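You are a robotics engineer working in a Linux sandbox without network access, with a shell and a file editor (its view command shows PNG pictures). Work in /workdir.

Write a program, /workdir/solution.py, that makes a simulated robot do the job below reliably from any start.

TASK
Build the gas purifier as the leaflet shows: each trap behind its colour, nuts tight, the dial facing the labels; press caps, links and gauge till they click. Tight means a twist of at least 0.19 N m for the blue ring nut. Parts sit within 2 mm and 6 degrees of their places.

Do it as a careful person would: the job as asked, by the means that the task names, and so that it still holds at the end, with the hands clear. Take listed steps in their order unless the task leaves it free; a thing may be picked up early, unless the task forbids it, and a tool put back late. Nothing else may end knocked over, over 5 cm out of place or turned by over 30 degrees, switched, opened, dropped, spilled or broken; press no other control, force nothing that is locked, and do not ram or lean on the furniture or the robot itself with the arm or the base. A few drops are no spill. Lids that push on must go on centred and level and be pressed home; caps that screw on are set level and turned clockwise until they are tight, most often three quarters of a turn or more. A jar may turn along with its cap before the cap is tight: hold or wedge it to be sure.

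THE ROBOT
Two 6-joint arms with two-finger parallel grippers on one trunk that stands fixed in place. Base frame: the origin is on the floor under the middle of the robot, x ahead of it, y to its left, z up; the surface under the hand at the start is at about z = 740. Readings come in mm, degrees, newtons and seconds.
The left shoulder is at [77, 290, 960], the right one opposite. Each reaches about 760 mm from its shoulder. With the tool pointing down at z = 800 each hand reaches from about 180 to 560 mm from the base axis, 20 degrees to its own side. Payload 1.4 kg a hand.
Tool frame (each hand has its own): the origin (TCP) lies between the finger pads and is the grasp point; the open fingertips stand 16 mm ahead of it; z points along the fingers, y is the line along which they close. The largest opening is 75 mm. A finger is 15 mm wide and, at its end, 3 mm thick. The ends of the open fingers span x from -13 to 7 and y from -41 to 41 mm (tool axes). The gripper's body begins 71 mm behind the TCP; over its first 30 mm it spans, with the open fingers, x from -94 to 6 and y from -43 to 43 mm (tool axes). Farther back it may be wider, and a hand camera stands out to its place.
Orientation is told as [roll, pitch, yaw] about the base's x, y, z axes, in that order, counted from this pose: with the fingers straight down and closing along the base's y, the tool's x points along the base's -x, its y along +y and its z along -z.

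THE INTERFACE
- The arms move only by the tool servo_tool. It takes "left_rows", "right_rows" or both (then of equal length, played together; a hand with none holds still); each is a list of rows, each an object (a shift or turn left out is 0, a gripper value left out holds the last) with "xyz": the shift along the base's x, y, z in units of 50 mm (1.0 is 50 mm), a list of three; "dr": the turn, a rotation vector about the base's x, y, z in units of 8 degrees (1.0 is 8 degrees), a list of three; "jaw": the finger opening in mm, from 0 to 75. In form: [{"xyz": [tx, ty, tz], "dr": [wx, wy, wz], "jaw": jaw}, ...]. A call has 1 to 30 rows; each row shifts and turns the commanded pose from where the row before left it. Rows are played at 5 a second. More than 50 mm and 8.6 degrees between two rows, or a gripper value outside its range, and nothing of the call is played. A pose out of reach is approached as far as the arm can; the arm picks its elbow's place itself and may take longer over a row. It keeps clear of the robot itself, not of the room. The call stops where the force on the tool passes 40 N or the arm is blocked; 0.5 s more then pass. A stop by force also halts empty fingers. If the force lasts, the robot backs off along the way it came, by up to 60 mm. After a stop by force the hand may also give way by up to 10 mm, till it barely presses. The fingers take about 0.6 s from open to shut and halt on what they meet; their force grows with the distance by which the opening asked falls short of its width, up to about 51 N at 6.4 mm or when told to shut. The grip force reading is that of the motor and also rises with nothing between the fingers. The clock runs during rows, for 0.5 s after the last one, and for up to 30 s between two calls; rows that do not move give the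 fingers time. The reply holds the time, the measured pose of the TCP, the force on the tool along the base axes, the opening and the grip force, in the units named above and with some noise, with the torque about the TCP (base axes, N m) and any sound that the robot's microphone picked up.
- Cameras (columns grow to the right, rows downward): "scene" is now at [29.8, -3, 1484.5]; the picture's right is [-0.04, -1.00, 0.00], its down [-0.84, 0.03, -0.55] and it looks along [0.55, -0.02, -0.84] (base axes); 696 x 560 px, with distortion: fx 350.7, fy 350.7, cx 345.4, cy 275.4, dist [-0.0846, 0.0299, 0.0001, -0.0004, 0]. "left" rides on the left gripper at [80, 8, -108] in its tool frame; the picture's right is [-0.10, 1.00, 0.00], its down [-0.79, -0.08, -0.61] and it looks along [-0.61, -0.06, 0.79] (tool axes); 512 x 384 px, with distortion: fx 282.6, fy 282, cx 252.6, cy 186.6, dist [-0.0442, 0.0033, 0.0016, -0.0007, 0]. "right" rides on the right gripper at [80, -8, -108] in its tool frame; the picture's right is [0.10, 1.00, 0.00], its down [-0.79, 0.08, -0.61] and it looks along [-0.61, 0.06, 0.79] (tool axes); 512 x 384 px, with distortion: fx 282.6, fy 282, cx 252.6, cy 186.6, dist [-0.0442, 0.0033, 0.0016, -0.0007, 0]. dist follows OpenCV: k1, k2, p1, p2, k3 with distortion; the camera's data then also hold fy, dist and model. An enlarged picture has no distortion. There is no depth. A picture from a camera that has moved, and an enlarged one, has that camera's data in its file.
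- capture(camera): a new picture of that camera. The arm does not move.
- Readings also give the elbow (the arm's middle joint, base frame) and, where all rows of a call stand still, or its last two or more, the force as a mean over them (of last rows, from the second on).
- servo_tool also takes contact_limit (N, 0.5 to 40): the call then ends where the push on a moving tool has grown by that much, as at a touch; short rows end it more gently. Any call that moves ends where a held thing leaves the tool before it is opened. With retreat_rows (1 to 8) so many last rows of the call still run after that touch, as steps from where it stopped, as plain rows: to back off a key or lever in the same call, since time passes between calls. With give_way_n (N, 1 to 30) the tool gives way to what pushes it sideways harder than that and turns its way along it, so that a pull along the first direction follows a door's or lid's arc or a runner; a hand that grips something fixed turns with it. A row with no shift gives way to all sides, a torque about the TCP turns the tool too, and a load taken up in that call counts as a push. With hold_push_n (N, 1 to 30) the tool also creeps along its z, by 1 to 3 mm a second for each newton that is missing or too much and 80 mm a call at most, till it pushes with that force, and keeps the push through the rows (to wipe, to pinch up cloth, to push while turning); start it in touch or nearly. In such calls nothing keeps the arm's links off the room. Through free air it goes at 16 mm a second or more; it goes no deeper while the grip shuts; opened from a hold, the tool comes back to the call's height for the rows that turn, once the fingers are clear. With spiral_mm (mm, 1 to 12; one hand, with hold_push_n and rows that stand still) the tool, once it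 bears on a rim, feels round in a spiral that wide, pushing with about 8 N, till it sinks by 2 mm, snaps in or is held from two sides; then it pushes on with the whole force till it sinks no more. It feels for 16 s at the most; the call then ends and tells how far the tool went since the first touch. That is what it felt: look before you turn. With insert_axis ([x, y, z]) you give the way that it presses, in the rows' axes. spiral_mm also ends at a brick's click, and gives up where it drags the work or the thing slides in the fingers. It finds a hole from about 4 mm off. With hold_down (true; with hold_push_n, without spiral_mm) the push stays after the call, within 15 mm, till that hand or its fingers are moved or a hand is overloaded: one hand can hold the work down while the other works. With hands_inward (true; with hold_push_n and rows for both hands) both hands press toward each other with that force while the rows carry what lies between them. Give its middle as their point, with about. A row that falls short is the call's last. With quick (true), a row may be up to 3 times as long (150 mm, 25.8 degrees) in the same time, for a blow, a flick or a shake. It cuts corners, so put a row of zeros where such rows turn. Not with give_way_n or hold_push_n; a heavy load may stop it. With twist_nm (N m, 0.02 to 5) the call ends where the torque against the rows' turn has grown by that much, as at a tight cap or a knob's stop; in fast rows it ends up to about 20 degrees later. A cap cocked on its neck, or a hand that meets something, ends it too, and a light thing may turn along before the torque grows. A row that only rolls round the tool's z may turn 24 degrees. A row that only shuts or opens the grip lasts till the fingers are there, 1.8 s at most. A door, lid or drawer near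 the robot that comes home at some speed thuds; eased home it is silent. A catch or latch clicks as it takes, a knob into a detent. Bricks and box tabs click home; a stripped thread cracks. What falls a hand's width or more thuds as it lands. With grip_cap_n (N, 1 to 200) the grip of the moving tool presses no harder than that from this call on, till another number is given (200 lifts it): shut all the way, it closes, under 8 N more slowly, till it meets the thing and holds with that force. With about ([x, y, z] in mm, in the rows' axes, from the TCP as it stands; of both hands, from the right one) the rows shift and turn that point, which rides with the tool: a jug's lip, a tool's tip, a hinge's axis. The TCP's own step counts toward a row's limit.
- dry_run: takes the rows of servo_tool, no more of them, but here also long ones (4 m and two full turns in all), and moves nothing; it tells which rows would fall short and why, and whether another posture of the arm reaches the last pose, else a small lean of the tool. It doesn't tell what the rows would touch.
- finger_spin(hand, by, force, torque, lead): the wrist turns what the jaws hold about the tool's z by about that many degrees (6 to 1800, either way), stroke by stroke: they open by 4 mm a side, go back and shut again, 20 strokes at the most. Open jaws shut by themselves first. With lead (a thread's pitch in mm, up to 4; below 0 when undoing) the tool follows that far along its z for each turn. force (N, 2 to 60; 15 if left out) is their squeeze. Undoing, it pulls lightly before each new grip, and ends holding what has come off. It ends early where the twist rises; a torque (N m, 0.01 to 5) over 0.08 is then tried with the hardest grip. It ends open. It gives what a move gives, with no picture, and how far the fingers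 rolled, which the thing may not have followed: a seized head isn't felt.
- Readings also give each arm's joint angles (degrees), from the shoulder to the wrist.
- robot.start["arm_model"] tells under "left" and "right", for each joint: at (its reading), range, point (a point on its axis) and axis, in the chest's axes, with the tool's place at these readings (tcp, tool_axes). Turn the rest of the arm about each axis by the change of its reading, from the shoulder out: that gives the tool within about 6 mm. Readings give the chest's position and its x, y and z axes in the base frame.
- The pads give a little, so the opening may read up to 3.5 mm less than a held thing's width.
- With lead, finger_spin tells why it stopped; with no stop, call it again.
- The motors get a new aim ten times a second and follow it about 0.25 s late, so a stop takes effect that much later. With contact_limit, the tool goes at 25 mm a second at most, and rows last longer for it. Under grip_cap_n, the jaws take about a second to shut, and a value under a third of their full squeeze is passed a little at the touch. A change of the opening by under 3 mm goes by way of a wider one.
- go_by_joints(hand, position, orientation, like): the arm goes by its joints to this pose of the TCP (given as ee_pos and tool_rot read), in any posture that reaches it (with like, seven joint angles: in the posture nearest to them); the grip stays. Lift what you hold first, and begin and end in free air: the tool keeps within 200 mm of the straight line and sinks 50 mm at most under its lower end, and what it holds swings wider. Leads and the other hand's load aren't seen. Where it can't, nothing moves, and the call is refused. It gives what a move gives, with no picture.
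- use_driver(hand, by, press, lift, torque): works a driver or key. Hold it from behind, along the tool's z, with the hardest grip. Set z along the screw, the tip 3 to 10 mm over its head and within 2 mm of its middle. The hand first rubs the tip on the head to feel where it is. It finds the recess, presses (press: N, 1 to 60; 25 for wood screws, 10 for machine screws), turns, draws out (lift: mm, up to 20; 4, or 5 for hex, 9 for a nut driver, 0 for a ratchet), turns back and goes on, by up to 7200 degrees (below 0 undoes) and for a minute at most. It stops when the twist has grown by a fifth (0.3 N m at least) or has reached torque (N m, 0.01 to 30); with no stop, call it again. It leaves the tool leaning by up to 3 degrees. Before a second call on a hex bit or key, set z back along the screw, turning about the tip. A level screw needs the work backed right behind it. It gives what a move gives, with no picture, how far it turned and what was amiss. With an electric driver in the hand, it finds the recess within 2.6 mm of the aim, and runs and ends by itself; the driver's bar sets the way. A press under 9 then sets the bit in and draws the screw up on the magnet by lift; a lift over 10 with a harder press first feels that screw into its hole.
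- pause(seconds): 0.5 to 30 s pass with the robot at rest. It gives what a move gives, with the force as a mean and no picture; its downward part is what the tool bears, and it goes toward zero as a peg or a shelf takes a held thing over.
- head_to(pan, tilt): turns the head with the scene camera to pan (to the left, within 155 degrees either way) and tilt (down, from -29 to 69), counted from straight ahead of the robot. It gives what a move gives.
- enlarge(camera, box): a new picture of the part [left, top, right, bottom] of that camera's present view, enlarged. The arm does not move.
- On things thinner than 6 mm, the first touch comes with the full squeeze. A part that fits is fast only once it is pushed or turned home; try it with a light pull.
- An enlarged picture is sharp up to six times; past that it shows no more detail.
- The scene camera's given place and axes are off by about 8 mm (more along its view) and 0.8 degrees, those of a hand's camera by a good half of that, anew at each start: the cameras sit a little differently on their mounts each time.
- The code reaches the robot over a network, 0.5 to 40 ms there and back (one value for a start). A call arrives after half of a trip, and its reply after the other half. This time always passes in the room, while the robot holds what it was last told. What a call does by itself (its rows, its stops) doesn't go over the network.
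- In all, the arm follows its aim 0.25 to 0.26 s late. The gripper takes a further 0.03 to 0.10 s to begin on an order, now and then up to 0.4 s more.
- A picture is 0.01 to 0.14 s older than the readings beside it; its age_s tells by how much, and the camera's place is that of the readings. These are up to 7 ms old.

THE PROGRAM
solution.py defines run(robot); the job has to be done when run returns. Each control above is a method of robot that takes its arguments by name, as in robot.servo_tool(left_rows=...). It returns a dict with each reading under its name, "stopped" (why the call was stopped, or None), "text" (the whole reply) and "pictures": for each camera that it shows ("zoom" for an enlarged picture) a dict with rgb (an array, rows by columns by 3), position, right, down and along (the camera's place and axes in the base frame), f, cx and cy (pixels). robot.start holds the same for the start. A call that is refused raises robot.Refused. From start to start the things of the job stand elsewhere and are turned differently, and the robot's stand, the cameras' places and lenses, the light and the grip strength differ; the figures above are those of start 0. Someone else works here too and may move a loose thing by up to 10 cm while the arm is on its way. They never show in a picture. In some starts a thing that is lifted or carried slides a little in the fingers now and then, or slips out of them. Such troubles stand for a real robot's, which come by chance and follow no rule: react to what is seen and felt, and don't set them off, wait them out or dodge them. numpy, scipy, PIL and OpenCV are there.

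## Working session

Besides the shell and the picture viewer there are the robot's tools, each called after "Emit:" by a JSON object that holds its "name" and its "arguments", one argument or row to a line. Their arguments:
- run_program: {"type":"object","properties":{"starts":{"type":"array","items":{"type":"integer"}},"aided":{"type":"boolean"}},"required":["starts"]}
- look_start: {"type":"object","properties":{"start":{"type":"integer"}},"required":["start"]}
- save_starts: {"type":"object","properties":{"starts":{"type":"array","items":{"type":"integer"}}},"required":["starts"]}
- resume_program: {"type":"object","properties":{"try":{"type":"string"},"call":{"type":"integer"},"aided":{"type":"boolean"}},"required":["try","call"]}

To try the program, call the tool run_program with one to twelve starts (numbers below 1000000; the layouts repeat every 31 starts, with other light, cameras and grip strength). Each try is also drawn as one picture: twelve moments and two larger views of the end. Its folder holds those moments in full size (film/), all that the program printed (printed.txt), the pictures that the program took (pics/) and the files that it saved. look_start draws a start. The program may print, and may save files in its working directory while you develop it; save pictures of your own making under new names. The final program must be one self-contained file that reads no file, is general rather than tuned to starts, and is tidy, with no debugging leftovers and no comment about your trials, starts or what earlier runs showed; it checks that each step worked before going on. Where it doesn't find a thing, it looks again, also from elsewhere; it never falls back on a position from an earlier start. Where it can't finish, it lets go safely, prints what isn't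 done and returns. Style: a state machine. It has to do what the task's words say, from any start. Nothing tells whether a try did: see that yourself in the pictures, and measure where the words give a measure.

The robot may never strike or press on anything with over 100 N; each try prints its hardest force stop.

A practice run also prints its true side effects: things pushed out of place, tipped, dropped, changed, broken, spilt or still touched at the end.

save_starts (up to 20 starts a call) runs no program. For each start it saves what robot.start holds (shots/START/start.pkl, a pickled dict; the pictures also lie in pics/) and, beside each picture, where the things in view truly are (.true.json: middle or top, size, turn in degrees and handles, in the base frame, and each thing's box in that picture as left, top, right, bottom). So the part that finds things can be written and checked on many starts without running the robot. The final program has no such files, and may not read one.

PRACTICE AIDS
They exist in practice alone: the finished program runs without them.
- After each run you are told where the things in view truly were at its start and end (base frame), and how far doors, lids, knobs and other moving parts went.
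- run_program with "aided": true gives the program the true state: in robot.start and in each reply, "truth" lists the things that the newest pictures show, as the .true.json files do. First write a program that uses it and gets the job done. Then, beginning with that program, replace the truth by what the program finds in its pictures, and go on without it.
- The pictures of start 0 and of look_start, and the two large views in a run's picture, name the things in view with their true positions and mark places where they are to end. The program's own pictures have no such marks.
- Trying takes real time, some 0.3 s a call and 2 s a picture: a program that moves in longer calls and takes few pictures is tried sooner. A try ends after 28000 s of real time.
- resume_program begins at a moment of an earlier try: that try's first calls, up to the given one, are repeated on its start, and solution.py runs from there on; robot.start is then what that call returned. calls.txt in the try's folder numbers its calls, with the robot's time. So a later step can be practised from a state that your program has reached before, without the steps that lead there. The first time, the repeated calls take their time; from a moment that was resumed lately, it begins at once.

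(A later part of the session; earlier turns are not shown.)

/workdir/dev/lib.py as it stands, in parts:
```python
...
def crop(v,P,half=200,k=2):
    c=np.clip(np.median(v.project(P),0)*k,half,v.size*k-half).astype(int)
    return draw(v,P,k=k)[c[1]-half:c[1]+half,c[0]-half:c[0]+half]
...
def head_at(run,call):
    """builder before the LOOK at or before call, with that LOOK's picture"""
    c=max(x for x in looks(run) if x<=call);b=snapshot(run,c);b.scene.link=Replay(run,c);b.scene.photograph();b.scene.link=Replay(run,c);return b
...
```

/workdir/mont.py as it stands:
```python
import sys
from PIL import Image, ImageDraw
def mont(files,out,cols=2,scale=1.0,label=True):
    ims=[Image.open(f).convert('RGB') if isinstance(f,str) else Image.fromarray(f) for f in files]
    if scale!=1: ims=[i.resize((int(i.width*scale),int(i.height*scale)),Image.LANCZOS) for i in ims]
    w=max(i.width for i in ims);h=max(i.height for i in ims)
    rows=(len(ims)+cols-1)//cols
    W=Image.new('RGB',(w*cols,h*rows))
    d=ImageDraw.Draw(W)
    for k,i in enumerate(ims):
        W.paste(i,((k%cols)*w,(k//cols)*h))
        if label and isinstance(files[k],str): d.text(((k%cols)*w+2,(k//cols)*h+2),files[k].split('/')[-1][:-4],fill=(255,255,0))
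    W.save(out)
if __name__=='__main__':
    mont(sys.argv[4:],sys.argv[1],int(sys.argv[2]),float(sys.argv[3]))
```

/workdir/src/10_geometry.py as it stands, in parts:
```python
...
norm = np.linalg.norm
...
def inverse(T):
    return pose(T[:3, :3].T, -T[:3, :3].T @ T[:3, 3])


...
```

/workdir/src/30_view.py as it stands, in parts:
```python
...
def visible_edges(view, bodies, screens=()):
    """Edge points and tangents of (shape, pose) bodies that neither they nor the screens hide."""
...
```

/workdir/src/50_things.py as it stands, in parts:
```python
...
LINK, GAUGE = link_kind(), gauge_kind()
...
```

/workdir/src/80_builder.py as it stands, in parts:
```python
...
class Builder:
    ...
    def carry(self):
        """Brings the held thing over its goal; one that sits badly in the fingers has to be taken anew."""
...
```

Emit:
{"name": "run_program", "arguments": {
  "starts": [128,129,131,135,137,145,146,149,151,152,153,154],
  "aided": true
}}

```text
start 128: the program ran to its end; ended at 1913 s after 1809 calls; force stops 0; side effects: none; picture: runs/041_start128/film.png
truly, at the start (base frame, mm): purifier plate middle [513.0, -7.0, 763.0], turned -85.0 degrees; seal disc middle [403.0, 381.0, 757.0], turned -90.0 degrees; orange moisture trap middle [483.0, 229.0, 793.0], turned -90.0 degrees; clear guard sleeve middle [336.0, 469.0, 785.0], turned -113.0 degrees; seal disc middle [403.0, 305.0, 757.0], turned -90.0 degrees; green oxygen trap middle [492.0, 372.0, 793.0], turned 105.0 degrees; clear guard sleeve middle [563.0, 305.0, 793.0], turned -90.0 degrees; seal disc middle [403.0, 229.0, 757.0], turned -90.0 degrees; black hydrocarbon trap middle [483.0, 305.0, 793.0], turned -90.0 degrees; clear guard sleeve middle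 [373.0, 140.0, 785.0], turned 18.0 degrees; blue ring nut middle [407.0, -229.0, 757.0], turned -90.0 degrees; sleeve cap middle [349.0, -139.0, 747.0], turned 153.0 degrees; blue ring nut middle [407.0, -305.0, 757.0], turned -90.0 degrees; sleeve cap middle [332.0, -332.0, 751.0], turned -98.0 degrees; blue ring nut middle [407.0, -381.0, 757.0], turned -90.0 degrees; sleeve cap middle [664.0, -300.0, 747.0], turned 140.0 degrees
truly, at the end (base frame, mm): purifier plate middle [511.0, -8.0, 763.0], turned -86.0 degrees; seal disc middle [543.0, -90.0, 770.0], turned 144.0 degrees; orange moisture trap middle [530.0, 78.0, 818.0], turned -106.0 degrees; clear guard sleeve middle [530.0, 78.0, 823.0], turned 179.0 degrees; seal disc middle [537.0, -6.0, 770.0], turned -131.0 degrees; green oxygen trap middle [537.0, -6.0, 818.0], turned 61.0 degrees; clear guard sleeve middle [536.0, -6.0, 823.0], turned -107.0 degrees; seal disc middle [530.0, 78.0, 770.0], turned 103.0 degrees; black hydrocarbon trap middle [543.0, -89.0, 818.0], turned -153.0 degrees; clear guard sleeve middle [542.0, -90.0, 823.0], turned -12.0 degrees; blue ring nut middle [536.0, -6.0, 776.0], turned -125.0 degrees; sleeve cap middle [542.0, -90.0, 866.0], turned 148.0 degrees; blue ring nut middle [530.0, 78.0, 776.0], turned -25.0 degrees; sleeve cap middle [530.0, 78.0, 866.0], turned 7.0 degrees; blue ring nut middle [543.0, -89.0, 776.0], turned -25.0 degrees; sleeve cap middle [536.0, -6.0, 866.0], turned 175.0 degrees
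The purifier is built.

start 129: the program ran to its end; ended at 1976 s after 1804 calls; force stops 0; side effects: none; picture: runs/041_start129/film.png
truly, at the start (base frame, mm): purifier plate middle [467.0, 28.0, 763.0], turned -42.0 degrees; seal disc middle [453.0, 431.0, 757.0], turned -90.0 degrees; orange moisture trap middle [518.0, 299.0, 793.0], turned 53.0 degrees; clear guard sleeve middle [397.0, 504.0, 785.0], turned 34.0 degrees; seal disc middle [453.0, 355.0, 757.0], turned -90.0 degrees; green oxygen trap middle [514.0, 502.0, 785.0], turned -61.0 degrees; clear guard sleeve middle [353.0, 377.0, 785.0], turned -31.0 degrees; seal disc middle [453.0, 279.0, 757.0], turned -90.0 degrees; black hydrocarbon trap middle [515.0, 388.0, 793.0], turned 8.0 degrees; clear guard sleeve middle [613.0, 279.0, 793.0], turned -90.0 degrees; blue ring nut middle [457.0, -179.0, 757.0], turned -90.0 degrees; sleeve cap middle [553.0, -172.0, 755.0], turned 98.0 degrees; blue ring nut middle [457.0, -255.0, 757.0], turned -90.0 degrees; sleeve cap middle [385.0, -363.0, 751.0], turned 43.0 degrees; blue ring nut middle [457.0, -331.0, 757.0], turned -90.0 degrees; sleeve cap middle [358.0, -266.0, 747.0], turned 136.0 degrees
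truly, at the end (base frame, mm): purifier plate middle [467.0, 28.0, 763.0], turned -42.0 degrees; seal disc middle [422.0, 104.0, 770.0], turned 177.0 degrees; orange moisture trap middle [422.0, 103.0, 818.0], turned 62.0 degrees; clear guard sleeve middle [421.0, 103.0, 823.0], turned -27.0 degrees; seal disc middle [484.0, 47.0, 770.0], turned -167.0 degrees; green oxygen trap middle [484.0, 47.0, 818.0], turned -113.0 degrees; clear guard sleeve middle [545.0, -10.0, 823.0], turned -124.0 degrees; black hydrocarbon trap middle [546.0, -9.0, 818.0], turned -34.0 degrees; clear guard sleeve middle [484.0, 47.0, 823.0], turned -124.0 degrees; blue ring nut middle [546.0, -9.0, 776.0], turned -79.0 degrees; sleeve cap middle [545.0, -10.0, 866.0], turned 116.0 degrees; blue ring nut middle [484.0, 47.0, 776.0], turned -82.0 degrees; sleeve cap middle [421.0, 103.0, 866.0], turned -161.0 degrees; blue ring nut middle [422.0, 104.0, 776.0], turned -42.0 degrees; sleeve cap middle [484.0, 47.0, 866.0], turned 164.0 degrees; copper link middle [415.0, 34.0, 783.0], turned 138.0 degrees
The purifier is built.

start 131: the program ran to its end; ended at 1706 s after 1573 calls; force stops 0; side effects: none; picture: runs/041_start131/film.png
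truly, at the start (base frame, mm): purifier plate middle [386.0, 15.0, 763.0], turned 16.0 degrees; seal disc middle [353.0, 431.0, 757.0], turned -90.0 degrees; orange moisture trap middle [496.0, 161.0, 785.0], turned -179.0 degrees; clear guard sleeve middle [235.0, 357.0, 759.0], turned 94.0 degrees; seal disc middle [353.0, 355.0, 757.0], turned -90.0 degrees; green oxygen trap middle [433.0, 431.0, 793.0], turned -90.0 degrees; clear guard sleeve middle [441.0, 494.0, 785.0], turned 106.0 degrees; seal disc middle [353.0, 279.0, 757.0], turned -90.0 degrees; black hydrocarbon trap middle [416.0, 355.0, 793.0], turned -14.0 degrees; clear guard sleeve middle [295.0, 194.0, 785.0], turned -48.0 degrees; blue ring nut middle [357.0, -179.0, 757.0], turned -90.0 degrees; sleeve cap middle [478.0, -406.0, 747.0], turned 138.0 degrees; blue ring nut middle [357.0, -255.0, 757.0], turned -90.0 degrees; sleeve cap middle [479.0, -260.0, 755.0], turned -23.0 degrees; blue ring nut middle [357.0, -331.0, 757.0], turned -90.0 degrees; sleeve cap middle [596.0, -405.0, 747.0], turned -118.0 degrees
truly, at the end (base frame, mm): purifier plate middle [386.0, 15.0, 763.0], turned 16.0 degrees; seal disc middle [378.0, 40.0, 770.0], turned 129.0 degrees; orange moisture trap middle [298.0, 16.0, 818.0], turned 108.0 degrees; clear guard sleeve middle [298.0, 16.0, 823.0], turned 82.0 degrees; seal disc middle [298.0, 17.0, 770.0], turned 81.0 degrees; green oxygen trap middle [379.0, 40.0, 818.0], turned -124.0 degrees; clear guard sleeve middle [459.0, 64.0, 823.0], turned 45.0 degrees; seal disc middle [460.0, 64.0, 770.0], turned -131.0 degrees; black hydrocarbon trap middle [459.0, 64.0, 818.0], turned -57.0 degrees; clear guard sleeve middle [378.0, 40.0, 823.0], turned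 -60.0 degrees; blue ring nut middle [459.0, 64.0, 776.0], turned -83.0 degrees; sleeve cap middle [378.0, 40.0, 866.0], turned -156.0 degrees; blue ring nut middle [298.0, 17.0, 776.0], turned -54.0 degrees; sleeve cap middle [459.0, 64.0, 866.0], turned 24.0 degrees; blue ring nut middle [379.0, 40.0, 776.0], turned -4.0 degrees; sleeve cap middle [298.0, 16.0, 866.0], turned -52.0 degrees
The purifier is built.

start 135: the program ran to its end; ended at 1805 s after 1654 calls; force stops 0; side effects: none; picture: runs/041_start135/film.png
truly, at the start (base frame, mm): purifier plate middle [408.0, -36.0, 763.0], turned 165.0 degrees; seal disc middle [403.0, 331.0, 757.0], turned -90.0 degrees; orange moisture trap middle [483.0, 179.0, 793.0], turned -90.0 degrees; clear guard sleeve middle [294.0, 305.0, 785.0], turned 27.0 degrees; seal disc middle [403.0, 255.0, 757.0], turned -90.0 degrees; green oxygen trap middle [483.0, 331.0, 793.0], turned -90.0 degrees; clear guard sleeve middle [563.0, 255.0, 793.0], turned -90.0 degrees; seal disc middle [403.0, 179.0, 757.0], turned -90.0 degrees; black hydrocarbon trap middle [486.0, 276.0, 793.0], turned -18.0 degrees; clear guard sleeve middle [290.0, 182.0, 759.0], turned -87.0 degrees; blue ring nut middle [407.0, -279.0, 757.0], turned -90.0 degrees; blue ring nut middle [407.0, -355.0, 757.0], turned -90.0 degrees; sleeve cap middle [310.0, -294.0, 747.0], turned 5.0 degrees; blue ring nut middle [408.0, -450.0, 757.0], turned -105.0 degrees; sleeve cap middle [572.0, -521.0, 747.0], turned -63.0 degrees; copper link middle [639.0, -404.0, 760.0], turned -168.0 degrees
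truly, at the end (base frame, mm): purifier plate middle [408.0, -38.0, 763.0], turned 164.0 degrees; seal disc middle [320.0, -40.0, 770.0], turned 107.0 degrees; orange moisture trap middle [482.0, -86.0, 818.0], turned -116.0 degrees; clear guard sleeve middle [482.0, -86.0, 823.0], turned -30.0 degrees; seal disc middle [401.0, -63.0, 770.0], turned -56.0 degrees; green oxygen trap middle [400.0, -63.0, 818.0], turned -126.0 degrees; clear guard sleeve middle [400.0, -63.0, 823.0], turned -136.0 degrees; seal disc middle [481.0, -86.0, 770.0], turned -116.0 degrees; black hydrocarbon trap middle [320.0, -41.0, 818.0], turned -72.0 degrees; clear guard sleeve middle [320.0, -41.0, 823.0], turned -154.0 degrees; blue ring nut middle [401.0, -63.0, 776.0], turned -115.0 degrees; sleeve cap middle [320.0, -41.0, 866.0], turned 139.0 degrees; blue ring nut middle [320.0, -40.0, 776.0], turned -14.0 degrees; sleeve cap middle [482.0, -86.0, 866.0], turned 49.0 degrees; blue ring nut middle [482.0, -86.0, 776.0], turned -61.0 degrees; sleeve cap middle [400.0, -63.0, 866.0], turned -8.0 degrees
The purifier is built.

start 137: the program ran to its end; ended at 1750 s after 1586 calls; force stops 0; side effects: none; picture: runs/041_start137/film.png
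truly, at the start (base frame, mm): purifier plate middle [560.0, -100.0, 763.0], turned -90.0 degrees; seal disc middle [453.0, 281.0, 757.0], turned -90.0 degrees; orange moisture trap middle [517.0, 139.0, 793.0], turned 80.0 degrees; clear guard sleeve middle [453.0, 361.0, 785.0], turned -58.0 degrees; seal disc middle [453.0, 205.0, 757.0], turned -90.0 degrees; green oxygen trap middle [530.0, 315.0, 793.0], turned 3.0 degrees; clear guard sleeve middle [613.0, 205.0, 793.0], turned -90.0 degrees; seal disc middle [453.0, 129.0, 757.0], turned -90.0 degrees; black hydrocarbon trap middle [526.0, 227.0, 793.0], turned -2.0 degrees; clear guard sleeve middle [393.0, 5.0, 785.0], turned 65.0 degrees; blue ring nut middle [431.0, -262.0, 753.0], turned 56.0 degrees; sleeve cap middle [635.0, -476.0, 751.0], turned -84.0 degrees; blue ring nut middle [436.0, -400.0, 757.0], turned -96.0 degrees; sleeve cap middle [551.0, -433.0, 755.0], turned -9.0 degrees; blue ring nut middle [427.0, -476.0, 757.0], turned -96.0 degrees; sleeve cap middle [516.0, -310.0, 755.0], turned -176.0 degrees
truly, at the end (base frame, mm): purifier plate middle [559.0, -100.0, 763.0], turned -90.0 degrees; orange moisture trap middle [585.0, -16.0, 818.0], turned 70.0 degrees; clear guard sleeve middle [584.0, -184.0, 823.0], turned -145.0 degrees; seal disc middle [584.0, -184.0, 770.0], turned -39.0 degrees; green oxygen trap middle [585.0, -101.0, 818.0], turned -18.0 degrees; clear guard sleeve middle [585.0, -16.0, 823.0], turned -110.0 degrees; seal disc middle [586.0, -16.0, 770.0], turned -91.0 degrees; black hydrocarbon trap middle [584.0, -184.0, 818.0], turned -71.0 degrees; clear guard sleeve middle [585.0, -101.0, 823.0], turned 42.0 degrees; blue ring nut middle [586.0, -16.0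, 776.0], turned 87.0 degrees; sleeve cap middle [584.0, -184.0, 866.0], turned -56.0 degrees; blue ring nut middle [585.0, -184.0, 776.0], turned -77.0 degrees; sleeve cap middle [585.0, -101.0, 866.0], turned 21.0 degrees; blue ring nut middle [585.0, -100.0, 776.0], turned -46.0 degrees; sleeve cap middle [585.0, -16.0, 866.0], turned -115.0 degrees; copper link middle [529.0, -58.0, 783.0], turned 90.0 degrees
The purifier is built.

start 145: the program ran to its end; ended at 2120 s after 1936 calls; force stops 0; side effects: none; picture: runs/041_start145/film.png
truly, at the start (base frame, mm): purifier plate middle [501.0, 31.0, 763.0], turned 95.0 degrees; seal disc middle [403.0, 431.0, 757.0], turned -90.0 degrees; orange moisture trap middle [473.0, 183.0, 770.0], turned 48.0 degrees; clear guard sleeve middle [309.0, 447.0, 785.0], turned -71.0 degrees; seal disc middle [403.0, 355.0, 757.0], turned -90.0 degrees; green oxygen trap middle [465.0, 491.0, 785.0], turned 43.0 degrees; clear guard sleeve middle [563.0, 355.0, 793.0], turned -90.0 degrees; seal disc middle [403.0, 279.0, 757.0], turned -90.0 degrees; black hydrocarbon trap middle [483.0, 355.0, 793.0], turned -90.0 degrees; clear guard sleeve middle [626.0, 128.0, 785.0], turned -76.0 degrees; blue ring nut middle [407.0, -179.0, 757.0], turned -90.0 degrees; sleeve cap middle [479.0, -245.0, 754.0], turned -178.0 degrees; blue ring nut middle [407.0, -255.0, 757.0], turned -90.0 degrees; sleeve cap middle [496.0, -406.0, 747.0], turned -79.0 degrees; blue ring nut middle [407.0, -331.0, 757.0], turned -90.0 degrees; sleeve cap middle [645.0, -349.0, 747.0], turned -109.0 degrees
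truly, at the end (base frame, mm): purifier plate middle [435.0, 32.0, 763.0], turned 98.0 degrees; seal disc middle [409.0, 28.0, 770.0], turned -91.0 degrees; orange moisture trap middle [421.0, -55.0, 818.0], turned 78.0 degrees; clear guard sleeve middle [409.0, 28.0, 823.0], turned -142.0 degrees; seal disc middle [397.0, 112.0, 770.0], turned 128.0 degrees; green oxygen trap middle [408.0, 29.0, 818.0], turned -49.0 degrees; clear guard sleeve middle [420.0, -55.0, 823.0], turned -137.0 degrees; seal disc middle [420.0, -54.0, 770.0], turned -72.0 degrees; black hydrocarbon trap middle [397.0, 112.0, 818.0], turned -132.0 degrees; clear guard sleeve middle [397.0, 111.0, 823.0], turned -110.0 degrees; blue ring nut middle [397.0, 112.0, 776.0], turned -132.0 degrees; sleeve cap middle [420.0, -55.0, 866.0], turned 170.0 degrees; blue ring nut middle [421.0, -54.0, 776.0], turned -113.0 degrees; sleeve cap middle [409.0, 28.0, 866.0], turned -51.0 degrees; blue ring nut middle [409.0, 29.0, 776.0], turned -12.0 degrees; sleeve cap middle [397.0, 111.0, 866.0], turned -61.0 degrees
The purifier is built.

start 146: the program ran to its end; ended at 2146 s after 1976 calls; force stops 0; side effects: none; picture: runs/041_start146/film.png
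truly, at the start (base frame, mm): purifier plate middle [430.0, 29.0, 763.0], turned 179.0 degrees; seal disc middle [353.0, 381.0, 757.0], turned -90.0 degrees; orange moisture trap middle [433.0, 229.0, 793.0], turned -90.0 degrees; clear guard sleeve middle [246.0, 184.0, 785.0], turned -102.0 degrees; seal disc middle [353.0, 305.0, 757.0], turned -90.0 degrees; green oxygen trap middle [414.0, 444.0, 785.0], turned -177.0 degrees; clear guard sleeve middle [252.0, 352.0, 785.0], turned -178.0 degrees; seal disc middle [353.0, 229.0, 757.0], turned -90.0 degrees; black hydrocarbon trap middle [433.0, 305.0, 793.0], turned -90.0 degrees; clear guard sleeve middle [341.0, 147.0, 785.0], turned -159.0 degrees; blue ring nut middle [344.0, -220.0, 757.0], turned 24.0 degrees; sleeve cap middle [567.0, -81.0, 747.0], turned 173.0 degrees; blue ring nut middle [357.0, -305.0, 757.0], turned -90.0 degrees; sleeve cap middle [580.0, -283.0, 747.0], turned -99.0 degrees; blue ring nut middle [357.0, -381.0, 757.0], turned -90.0 degrees; sleeve cap middle [532.0, -190.0, 753.0], turned 65.0 degrees
truly, at the end (base frame, mm): purifier plate middle [430.0, 29.0, 763.0], turned 180.0 degrees; seal disc middle [430.0, 3.0, 770.0], turned -137.0 degrees; orange moisture trap middle [513.0, 3.0, 818.0], turned -111.0 degrees; clear guard sleeve middle [429.0, 3.0, 823.0], turned -134.0 degrees; seal disc middle [513.0, 3.0, 770.0], turned -136.0 degrees; green oxygen trap middle [430.0, 4.0, 818.0], turned 123.0 degrees; clear guard sleeve middle [345.0, 4.0, 823.0], turned -118.0 degrees; seal disc middle [346.0, 4.0, 770.0], turned 119.0 degrees; black hydrocarbon trap middle [346.0, 4.0, 818.0], turned -138.0 degrees; clear guard sleeve middle [513.0, 3.0, 823.0], turned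 173.0 degrees; blue ring nut middle [346.0, 4.0, 776.0], turned 167.0 degrees; sleeve cap middle [429.0, 3.0, 866.0], turned -158.0 degrees; blue ring nut middle [430.0, 3.0, 776.0], turned -51.0 degrees; sleeve cap middle [345.0, 4.0, 866.0], turned -59.0 degrees; blue ring nut middle [514.0, 3.0, 776.0], turned -22.0 degrees; sleeve cap middle [513.0, 3.0, 866.0], turned 46.0 degrees
The purifier is built.

start 149: the program ran to its end; ended at 1777 s after 1693 calls; force stops 0; side effects: none; picture: runs/041_start149/film.png
truly, at the start (base frame, mm): purifier plate middle [501.0, -79.0, 763.0], turned 19.0 degrees; seal disc middle [453.0, 331.0, 757.0], turned -90.0 degrees; orange moisture trap middle [513.0, 184.0, 793.0], turned -113.0 degrees; clear guard sleeve middle [613.0, 331.0, 793.0], turned -90.0 degrees; seal disc middle [453.0, 255.0, 757.0], turned -90.0 degrees; green oxygen trap middle [527.0, 312.0, 793.0], turned -156.0 degrees; clear guard sleeve middle [613.0, 255.0, 793.0], turned -90.0 degrees; seal disc middle [453.0, 179.0, 757.0], turned -90.0 degrees; black hydrocarbon trap middle [533.0, 255.0, 793.0], turned -90.0 degrees; clear guard sleeve middle [525.0, 419.0, 785.0], turned 141.0 degrees; blue ring nut middle [457.0, -257.0, 757.0], turned -61.0 degrees; sleeve cap middle [545.0, -362.0, 755.0], turned 22.0 degrees; blue ring nut middle [457.0, -355.0, 757.0], turned -90.0 degrees; sleeve cap middle [692.0, -399.0, 747.0], turned -80.0 degrees; blue ring nut middle [457.0, -431.0, 757.0], turned -90.0 degrees; sleeve cap middle [354.0, -401.0, 747.0], turned 64.0 degrees
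truly, at the end (base frame, mm): purifier plate middle [499.0, -79.0, 763.0], turned 19.0 degrees; seal disc middle [411.0, -82.0, 770.0], turned -128.0 degrees; orange moisture trap middle [411.0, -82.0, 818.0], turned -144.0 degrees; clear guard sleeve middle [411.0, -82.0, 823.0], turned -140.0 degrees; seal disc middle [491.0, -54.0, 770.0], turned -119.0 degrees; green oxygen trap middle [491.0, -55.0, 818.0], turned 162.0 degrees; clear guard sleeve middle [491.0, -55.0, 823.0], turned -130.0 degrees; seal disc middle [571.0, -28.0, 770.0], turned -107.0 degrees; black hydrocarbon trap middle [570.0, -28.0, 818.0], turned -167.0 degrees; clear guard sleeve middle [570.0, -28.0, 823.0], turned 102.0 degrees; blue ring nut middle [570.0, -28.0, 776.0], turned -31.0 degrees; sleeve cap middle [570.0, -28.0, 866.0], turned 61.0 degrees; blue ring nut middle [412.0, -82.0, 776.0], turned -40.0 degrees; sleeve cap middle [411.0, -82.0, 866.0], turned -41.0 degrees; blue ring nut middle [491.0, -55.0, 776.0], turned -22.0 degrees; sleeve cap middle [491.0, -55.0, 866.0], turned -116.0 degrees

start 151: the program ran to its end; ended at 2277 s after 1978 calls; force stops 0; side effects: none; picture: runs/041_start151/film.png
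truly, at the start (base frame, mm): purifier plate middle [596.0, -16.0, 763.0], turned -88.0 degrees; seal disc middle [503.0, 381.0, 757.0], turned -90.0 degrees; orange moisture trap middle [585.0, 240.0, 793.0], turned -163.0 degrees; clear guard sleeve middle [390.0, 238.0, 759.0], turned 92.0 degrees; seal disc middle [503.0, 305.0, 757.0], turned -90.0 degrees; green oxygen trap middle [583.0, 381.0, 793.0], turned -90.0 degrees; clear guard sleeve middle [432.0, 442.0, 785.0], turned 123.0 degrees; seal disc middle [503.0, 229.0, 757.0], turned -90.0 degrees; black hydrocarbon trap middle [579.0, 323.0, 793.0], turned -149.0 degrees; clear guard sleeve middle [475.0, -51.0, 785.0], turned 179.0 degrees; blue ring nut middle [507.0, -229.0, 757.0], turned -90.0 degrees; sleeve cap middle [710.0, -419.0, 751.0], turned -96.0 degrees; blue ring nut middle [507.0, -305.0, 757.0], turned -90.0 degrees; sleeve cap middle [460.0, -137.0, 747.0], turned -46.0 degrees; blue ring nut middle [507.0, -381.0, 757.0], turned -90.0 degrees; sleeve cap middle [403.0, -256.0, 747.0], turned 90.0 degrees
truly, at the end (base frame, mm): purifier plate middle [592.0, -16.0, 763.0], turned -90.0 degrees; seal disc middle [618.0, 67.0, 770.0], turned -140.0 degrees; orange moisture trap middle [618.0, 67.0, 818.0], turned -174.0 degrees; clear guard sleeve middle [617.0, 68.0, 823.0], turned -75.0 degrees; green oxygen trap middle [618.0, -16.0, 818.0], turned -133.0 degrees; clear guard sleeve middle [618.0, -17.0, 823.0], turned 65.0 degrees; black hydrocarbon trap middle [617.0, -100.0, 818.0], turned 150.0 degrees; clear guard sleeve middle [617.0, -101.0, 823.0], turned 142.0 degrees; blue ring nut middle [618.0, 68.0, 776.0], turned -70.0 degrees; sleeve cap middle [617.0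, -101.0, 866.0], turned -53.0 degrees; blue ring nut middle [618.0, -16.0, 776.0], turned -91.0 degrees; sleeve cap middle [617.0, 68.0, 866.0], turned -14.0 degrees; blue ring nut middle [618.0, -100.0, 776.0], turned -20.0 degrees; sleeve cap middle [618.0, -17.0, 866.0], turned 110.0 degrees; copper link middle [562.0, -58.0, 783.0], turned 89.0 degrees; copper link middle [562.0, 26.0, 783.0], turned 90.0 degrees
The purifier is built.

start 152: the program ran to its end; ended at 1786 s after 1671 calls; force stops 0; side effects: none; picture: runs/041_start152/film.png
truly, at the start (base frame, mm): purifier plate middle [464.0, -54.0, 763.0], turned -145.0 degrees; seal disc middle [403.0, 331.0, 757.0], turned -90.0 degrees; orange moisture trap middle [469.0, 165.0, 793.0], turned 128.0 degrees; clear guard sleeve middle [563.0, 331.0, 793.0], turned -90.0 degrees; seal disc middle [403.0, 255.0, 757.0], turned -90.0 degrees; green oxygen trap middle [433.0, 392.0, 785.0], turned 49.0 degrees; clear guard sleeve middle [293.0, 216.0, 759.0], turned 104.0 degrees; seal disc middle [403.0, 179.0, 757.0], turned -90.0 degrees; black hydrocarbon trap middle [465.0, 257.0, 793.0], turned 20.0 degrees; clear guard sleeve middle [292.0, 371.0, 785.0], turned -93.0 degrees; blue ring nut middle [389.0, -261.0, 757.0], turned -89.0 degrees; sleeve cap middle [328.0, -501.0, 747.0], turned 62.0 degrees; blue ring nut middle [390.0, -337.0, 757.0], turned -89.0 degrees; sleeve cap middle [464.0, -399.0, 755.0], turned -173.0 degrees; blue ring nut middle [392.0, -413.0, 757.0], turned -89.0 degrees; sleeve cap middle [654.0, -406.0, 747.0], turned 62.0 degrees
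truly, at the end (base frame, mm): purifier plate middle [463.0, -52.0, 763.0], turned -145.0 degrees; seal disc middle [410.0, -122.0, 770.0], turned -164.0 degrees; orange moisture trap middle [547.0, -25.0, 818.0], turned 113.0 degrees; clear guard sleeve middle [478.0, -74.0, 823.0], turned 107.0 degrees; seal disc middle [547.0, -25.0, 770.0], turned -155.0 degrees; green oxygen trap middle [478.0, -74.0, 818.0], turned -14.0 degrees; clear guard sleeve middle [409.0, -122.0, 823.0], turned -15.0 degrees; seal disc middle [478.0, -74.0, 770.0], turned -109.0 degrees; black hydrocarbon trap middle [409.0, -122.0, 818.0], turned -24.0 degrees; clear guard sleeve middle [547.0, -26.0, 823.0], turned -160.0 degrees; blue ring nut middle [409.0, -122.0, 776.0], turned -63.0 degrees; sleeve cap middle [547.0, -26.0, 866.0], turned 127.0 degrees; blue ring nut middle [478.0, -73.0, 776.0], turned -23.0 degrees; sleeve cap middle [478.0, -74.0, 866.0], turned -127.0 degrees; blue ring nut middle [547.0, -25.0, 776.0], turned -31.0 degrees; sleeve cap middle [409.0, -122.0, 866.0], turned 98.0 degrees
The purifier is built.

start 153: the program ran to its end; ended at 2384 s after 2254 calls; force stops 0; side effects: none; picture: runs/041_start153/film.png
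truly, at the start (base frame, mm): purifier plate middle [532.0, 133.0, 763.0], turned -16.0 degrees; seal disc middle [453.0, 481.0, 757.0], turned -90.0 degrees; orange moisture trap middle [540.0, 312.0, 793.0], turned 135.0 degrees; clear guard sleeve middle [363.0, 369.0, 785.0], turned 136.0 degrees; seal disc middle [453.0, 405.0, 757.0], turned -90.0 degrees; green oxygen trap middle [530.0, 504.0, 793.0], turned 10.0 degrees; clear guard sleeve middle [613.0, 405.0, 793.0], turned -90.0 degrees; seal disc middle [453.0, 329.0, 757.0], turned -90.0 degrees; black hydrocarbon trap middle [535.0, 434.0, 793.0], turned 110.0 degrees; clear guard sleeve middle [613.0, 329.0, 793.0], turned -90.0 degrees; blue ring nut middle [457.0, -129.0, 757.0], turned -90.0 degrees; sleeve cap middle [667.0, -214.0, 751.0], turned -27.0 degrees; blue ring nut middle [457.0, -205.0, 757.0], turned -90.0 degrees; sleeve cap middle [533.0, -360.0, 747.0], turned 99.0 degrees; blue ring nut middle [457.0, -281.0, 757.0], turned -90.0 degrees; sleeve cap middle [691.0, -301.0, 747.0], turned 171.0 degrees
truly, at the end (base frame, mm): purifier plate middle [481.0, 62.0, 763.0], turned 1.0 degrees; seal disc middle [396.0, 87.0, 770.0], turned 111.0 degrees; orange moisture trap middle [396.0, 87.0, 818.0], turned 159.0 degrees; clear guard sleeve middle [564.0, 90.0, 823.0], turned 168.0 degrees; seal disc middle [480.0, 88.0, 770.0], turned -69.0 degrees; green oxygen trap middle [480.0, 88.0, 818.0], turned -88.0 degrees; clear guard sleeve middle [480.0, 88.0, 823.0], turned -128.0 degrees; black hydrocarbon trap middle [564.0, 90.0, 818.0], turned 70.0 degrees; clear guard sleeve middle [395.0, 86.0, 823.0], turned -117.0 degrees; blue ring nut middle [564.0, 90.0, 776.0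], turned -60.0 degrees; sleeve cap middle [395.0, 86.0, 866.0], turned -3.0 degrees; blue ring nut middle [480.0, 88.0, 776.0], turned -69.0 degrees; sleeve cap middle [564.0, 90.0, 866.0], turned 162.0 degrees; blue ring nut middle [396.0, 86.0, 776.0], turned -48.0 degrees; sleeve cap middle [480.0, 88.0, 866.0], turned -127.0 degrees; copper link middle [523.0, 33.0, 783.0], turned 2.0 degrees
The purifier is built.

start 154: the program ran to its end; ended at 1682 s after 1603 calls; force stops 0; side effects: none; picture: runs/041_start154/film.png
truly, at the start (base frame, mm): purifier plate middle [488.0, -3.0, 763.0], turned -90.0 degrees; seal disc middle [353.0, 381.0, 757.0], turned -90.0 degrees; orange moisture trap middle [433.0, 229.0, 793.0], turned -90.0 degrees; clear guard sleeve middle [272.0, 363.0, 785.0], turned 140.0 degrees; seal disc middle [353.0, 305.0, 757.0], turned -90.0 degrees; green oxygen trap middle [433.0, 381.0, 793.0], turned -90.0 degrees; clear guard sleeve middle [267.0, 58.0, 785.0], turned -170.0 degrees; seal disc middle [353.0, 229.0, 757.0], turned -90.0 degrees; black hydrocarbon trap middle [423.0, 292.0, 793.0], turned -134.0 degrees; clear guard sleeve middle [435.0, 461.0, 785.0], turned 155.0 degrees; blue ring nut middle [349.0, -197.0, 757.0], turned -96.0 degrees; sleeve cap middle [284.0, -18.0, 747.0], turned 176.0 degrees; blue ring nut middle [357.0, -305.0, 757.0], turned -90.0 degrees; sleeve cap middle [607.0, -326.0, 747.0], turned -10.0 degrees; blue ring nut middle [357.0, -381.0, 757.0], turned -90.0 degrees; sleeve cap middle [256.0, -234.0, 747.0], turned 41.0 degrees
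truly, at the end (base frame, mm): purifier plate middle [487.0, -3.0, 763.0], turned -91.0 degrees; seal disc middle [511.0, -88.0, 770.0], turned -130.0 degrees; orange moisture trap middle [514.0, 81.0, 818.0], turned -80.0 degrees; clear guard sleeve middle [511.0, -88.0, 823.0], turned 60.0 degrees; seal disc middle [513.0, -4.0, 770.0], turned -137.0 degrees; green oxygen trap middle [512.0, -4.0, 818.0], turned -141.0 degrees; clear guard sleeve middle [512.0, -3.0, 823.0], turned -133.0 degrees; seal disc middle [514.0, 80.0, 770.0], turned -62.0 degrees; black hydrocarbon trap middle [512.0, -88.0, 818.0], turned 175.0 degrees; clear guard sleeve middle [514.0, 81.0, 823.0], turned 101.0 degrees; blue ring nut middle [514.0, 80.0, 776.0], turned -57.0 degrees; sleeve cap middle [514.0, 81.0, 866.0], turned -155.0 degrees; blue ring nut middle [512.0, -88.0, 776.0], turned -41.0 degrees; sleeve cap middle [511.0, -88.0, 866.0], turned -10.0 degrees; blue ring nut middle [513.0, -4.0, 776.0], turned -1.0 degrees; sleeve cap middle [512.0, -3.0, 866.0], turned 81.0 degrees
The purifier is built.
```

```bash
cd /workdir && ./S 041; tail -qn1 runs/041*/log.txt | tr '\n' ';'; ls runs/041_start128
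```

```text
== 041_start128 4 The purifier is built. moves 38 dabs 2 1 3 1 1 1 1 1 1 1 1 1 0 0 0 1 1 1 5 0 
  c140 seal left : CARRY the seal sits badly in the fingers gap33.8
  c178 seal right : APPROACH the seal is not where it was gap51.5
  c207 seal left : CARRY the seal sits badly in the fingers gap34.7
  c514 sleeve left :  ! heard: thud
  c514 sleeve left : CARRY  9 (left hand): the held thing left the tool; the commanded p gap0.2
  c1584 link right :  ! heard: pop
  c1584 link right : RELEASE the link has popped out gap44.1
  c1606 link right : PRESS  4 (right hand): the arm was blocked; the commanded pose is n gap44.1
== 041_start129 5 The purifier is built. moves 34 dabs 1 2 1 1 1 1 1 1 1 1 1 1 1 2 2 0 1 1 
  c68 seal left : CARRY the seal sits badly in the fingers gap34.8
  c149 seal left : GRASP the fingers missed the seal gap0.2
  c1569 gauge right : SET_DOWN the gauge does not get to its place gap39.0
  c1590 gauge right : SET_DOWN the gauge does not get down to the table gap39.0
  c1629 gauge right : SET_DOWN the gauge does not get down to the table gap39.0
  c1668 gauge right : SET_DOWN the gauge does not get down to the table gap39.0
== 041_start131 7 The purifier is built. moves 27 dabs 4 2 1 1 1 1 1 1 1 1 1 1 2 2 0 1 1 1 
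  c152 seal left : CARRY the seal sits badly in the fingers gap33.8
== 041_start135 11 The purifier is built. moves 30 dabs 4 2 1 1 1 1 1 1 1 1 1 1 1 0 1 1 0 0 
  c113 seal left : CARRY the seal sits badly in the fingers gap34.7
== 041_start137 13 The purifier is built. moves 29 dabs 3 1 1 1 1 1 1 1 1 1 1 1 1 1 0 0 0 0 
== 041_start145 21 The purifier is built. moves 41 dabs 1 1 1 1 1 1 1 1 1 1 1 1 0 1 0 0 0 1 3 1 2 1 1 
  c84 orange trap : CARRY  9 (left hand): the held thing left the tool; the commanded p gap0.2
  c138 link right : GRASP  4 (right hand): the held thing left the tool; the commanded gap0.1
  c1732 gauge right : PRESS the gauge does not click gap38.8
  c1767 gauge right : PRESS the gauge does not click gap38.8
  c1796 gauge right : PRESS the gauge does not click gap38.8
  c1828 gauge right : PRESS the gauge does not click gap38.8
  c1857 gauge right : PRESS the gauge does not click gap38.8
== 041_start146 22 The purifier is built. moves 39 dabs 6 2 1 1 1 1 1 1 1 1 1 17 1 1 0 0 0 1 0 1 
  c119 seal left : CARRY the seal sits badly in the fingers gap34.1
  c207 seal left : CARRY the seal sits badly in the fingers gap34.8
  c1122 nut right : INSERT the right arm is held back gap54.5
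  c1189 nut right : CARRY the nut sits badly in the fingers gap54.5
  c1749 link left : APPROACH the link is not where it was gap60.9
  c1822 link left : PRESS the link does not click gap44.1
== 041_start149 25  moves 34 dabs 2 1 1 1 1 1 3 1 1 1 1 1 0 1 0 
  c143 seal left : CARRY the seal sits badly in the fingers gap34.1
  c1409 cap right : APPROACH the cap is not where it was gap58.5
  c1531 link right : APPROACH the link is not where it was gap22.4
  c1549 link right : APPROACH the link is not where it was gap22.4
  c1574 link right : GRASP the straight way is out of reach gap22.4
  c1585 link right : APPROACH the link is not where it was gap22.4
  c1603 link right : APPROACH the link is not where it was gap22.4
  c1621 link right : APPROACH the link is not where it was gap22.4
  c1639 link right : APPROACH the link is not where it was gap22.4
  c1657 link right : APPROACH the link is not where it was gap22.4
  c1675 link right : APPROACH the link is not where it was gap22.4
== 041_start151 27 The purifier is built. moves 43 dabs 1 6 2 1 1 1 1 5 1 1 1 2 1 1 1 1 1 5 1 2 2 1 
  c420 sleeve right : APPROACH the sleeve is not where it was gap51.6
  c436 sleeve right : APPROACH the sleeve is not where it was gap51.6
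  c1511 link right : PRESS  4 (right hand): the arm was blocked (hand on something outsi gap43.9
  c1537 link right : PRESS  4 (right hand): the arm was blocked; the commanded pose is n gap43.9
  c1707 link right : PRESS  4 (right hand): the arm was blocked; the commanded pose is n gap43.8
  c1758 link right : CARRY  17 (right hand): the held thing left the tool; the commanded gap0.1
  c1825 link right : PRESS  4 (right hand): the arm was blocked (hand on something outsi gap44.0
== 041_start152 28 The purifier is built. moves 29 dabs 1 2 3 1 1 1 1 1 1 1 1 1 1 2 0 0 1 1 
  c68 seal left : CARRY the seal sits badly in the fingers gap34.8
== 041_start153 29 The purifier is built. moves 39 dabs 2 1 1 1 1 1 9 1 1 1 1 1 1 2 1 0 0 2 1 
  c206 seal left : CHECK the seal does not sit at its seat gap47.0
  c233 seal left : SEARCH not found: seal gap47.0
  c314 seal left : SEARCH not found: seal gap47.0
  c517 sleeve left : INSERT the left arm is held back gap34.6
  c699 nut left : TIGHTEN the fingers missed the nut gap34.7
  c730 nut left : TIGHTEN the fingers missed the nut gap35.1
  c949 nut left : TIGHTEN the fingers missed the nut gap34.7
  c985 nut left : TIGHTEN the fingers missed the nut gap33.9
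  c1213 nut right : APPROACH the nut is not where it was gap72.1
== 041_start154 30 The purifier is built. moves 31 dabs 1 2 4 1 1 1 1 1 1 1 1 1 2 2 0 0 2 1 
  c68 seal left : CARRY the seal sits badly in the fingers gap34.0
  c153 seal left : CARRY the seal sits badly in the fingers gap34.7
  c241 seal left : CARRY the seal sits badly in the fingers gap34.7
END cpu 104.82 MB 221;END cpu 105.05 MB 214;END cpu 76.23 MB 222;END cpu 103.07 MB 213;END cpu 81.92 MB 206;END cpu 135.25 MB 212;END cpu 113.67 MB 240;END cpu 100.62 MB 198;END cpu 192.43 MB 188;END cpu 85.58 MB 213;END cpu 121.62 MB 208;END cpu 77.50 MB 235;calls.txt
d
film
film.png
log.txt
pics
printed.txt
s
solution.py
v
```

```bash
cd /workdir && cat R; W=150 ./R 041_start149 1500 1640
```

```text
#!/bin/sh
# R run from to [maxmiss]: compact log between calls
/workdir/L $1 | awk -v a=$2 -v b=$3 -v mm=${4:-6} '/^[A-Z_]* c[0-9]/{c=substr($2,2)+0;n=0} /^ miss/{if(++n>mm)next} c>=a&&c<b&&!/^(LOOK|CHOOSE|RECOVER|RELEASE|APPROACH|CHECK|GRASP|CARRY)|follow_plate|absorb 0.[4-9]|plate 0.[0-9]* #/' | sed 's/ fix0[^ ]*//;s/\. / /g;s/\.\]/]/g;s/ t[0-9]*$//' | cut -c1-${W:-150}
 gap 41.80
 see_load #171 0.74/109 [-0.1 0.1 -0.2][0.2 -0.3 -0] true[-0.4 -1.7 0.4]0
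INSERT c1511
 miss [-0.8 1.5 14.6][-0 -0.1 0] #172 0.73/109 F [0.2 0 -0.2] true[-0.3 -0.7 -0.1]0
 ! heard: snap
 #174 check 0.79/143 [-0.2 0.1 0.6][-0 0.1 0]
MOVE link right cost2.8 g101 [590 -247 771] p10>25 seat [541 -99 762] 
 reconsider [590.1 -246.6 770.5]/15(0.35) [604.7 -254.2 754.5]/101(0.15) #177
 #178 approach 0.23/224 [-2.1 0.4 0.3][-0 -0.1 3]
SETBACK APPROACH the link is not where it was gap22.4
 plate 0.63 +link[590 -247 771]/15(0.32) #179
MOVE link right cost3.4 g101 [590 -247 771] p10>25 seat [541 -99 762] 
 reconsider [590.1 -246.6 770.6]/15(0.32) [604.9 -254.1 755.1]/104(0.15) #181
 #182 approach 0.22/227 [-2.3 -0.3 0.3][1.1 1.4 4.7]
SETBACK APPROACH the link is not where it was gap22.4
 plate 0.63 +link[590 -247 771]/15(0.32) #183
MOVE link right cost4.0 g101 [590 -247 771] p10>25 seat [541 -99 762] 
 reconsider [590.1 -246.6 770.5]/15(0.32) [604.7 -254.3 754.5]/101(0.15) #185
 #186 approach 0.26/223 [-2.1 0.9 0.6][0 -0.1 7.3]
SETBACK GRASP the straight way is out of reach gap22.4
 plate 0.63 -link(0.17) +link[590 -247 771]/15(0.31) #187
MOVE link right cost4.6 g101 [590 -247 771] p10>25 seat [541 -99 762] 
 reconsider [590 -246.6 770.6]/15(0.31) [604.7 -254.2 754.5]/101(0.15) #189
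 #190 approach 0.24/224 [-1.4 -0.2 -1.3][0 0.1 4.9]
SETBACK APPROACH the link is not where it was gap22.4
 plate 0.63 +link[590 -247 771]/15(0.33) #191
MOVE link right cost5.2 g101 [590 -247 771] p10>25 seat [541 -99 762] 
 reconsider [590 -246.6 770.6]/15(0.33) [604.7 -254.3 754.5]/101(0.15) #193
 #194 approach 0.25/224 [-2 1.1 0.9][-0 -0 6.8]
SETBACK APPROACH the link is not where it was gap22.4
 plate 0.63 +link[590 -247 771]/15(0.32) #195
MOVE link right cost5.4 g102 [590 -247 771] p18>33 seat [541 -99 762] 
 #196 absorb 0.39/669 [-0.1 -0.3 -0.9][-0 0.1 -0.1]
 reconsider [590 -246.5 770.6]/15(0.32) [602.8 -252.4 756.1]/110(0.16) #197
 #198 approach 0.23/244 [-0.9 -0.5 0.7][-0.3 1.5 4.7]
SETBACK APPROACH the link is not where it was gap22.4
 plate 0.63 +link[590 -247 771]/15(0.32) #199
MOVE link right cost5.6 g108 [590 -247 771] p23>36 seat [541 -99 762] 
 #200 absorb 0.38/1079 [1 0.8 0.7][-0 -0 0.2]
 reconsider [590 -246.6 770.6]/15(0.32) [603.8 -254.1 754.6]/101(0.15) #201
 #202 approach 0.24/223 [-0.4 0.7 1][-0 0.1 5.9]
SETBACK APPROACH the link is not where it was gap22.4
```

```bash
cd /workdir && cat V; ./V 041_start149 2 600 177 178 201 && cd dev && python3 - <<'E'
from lib import *
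b=head_at('041_start149',1530);v=b.scene.view
t=[t for t in b.scene.loose if t.kind is LINK]
for x in b.scene.loose: print(x.kind.name,x.middle,x.merit,carry(inverse(b.scene.boards[1].pose),x.middle))
l=min(t,key=lambda t:norm(t.middle-(590,-247,771)))
im=crop(v,visible_edges(v,[l.body])[0][::3],200,3)
a=cv2.imread('/tmp/a.jpg');a[-400:,-400:]=im[...,::-1];cv2.imwrite('/tmp/a.jpg',a)
E
```

```text
#!/usr/bin/env python3
# V runsuffix cols width [x0,y0,x1,y1 fractions] n n n ... -> /tmp/a.jpg
import sys,glob,cv2,numpy as np
d=sorted(glob.glob('/workdir/runs/*'+sys.argv[1]))[-1];cols,W=int(sys.argv[2]),int(sys.argv[3]);box=(0,0,1,1);ims=[]
for a in sys.argv[4:]:
    if ',' in a: box=list(map(float,a.split(',')));continue
    im=cv2.imread(glob.glob(f'{d}/v/{int(a):03d}_*')[0]);h,w=im.shape[:2];im=im[int(box[1]*h):int(box[3]*h),int(box[0]*w):int(box[2]*w)]
    im=cv2.resize(im,(W,int(W*im.shape[0]/im.shape[1])),interpolation=cv2.INTER_AREA if W<im.shape[1] else cv2.INTER_CUBIC);cv2.putText(im,a,(2,14),0,.5,(0,0,255),2);ims.append(im)
rows=[]
for i in range(0,len(ims),cols):
    r=ims[i:i+cols];H=max(x.shape[0] for x in r);r=np.hstack([np.pad(x,((0,H-x.shape[0]),(0,0),(0,0))) for x in r]);rows.append(np.pad(r,((0,0),(0,W*cols-r.shape[1]),(0,0))))
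cv2.imwrite('/tmp/a.jpg',np.vstack(rows),[1,90])
link [ 617.87 -485.87  760.95] 0.41196259919947165 [ 101.04 -128.21   20.7 ]
gauge [ 423.52 -541.31  761.49] 0.34495229068102146 [ -93.21 -184.     21.31]
link [ 590.07 -246.56  770.54] 0.34454211564681014 [ 72.82 111.05  30.55]
```

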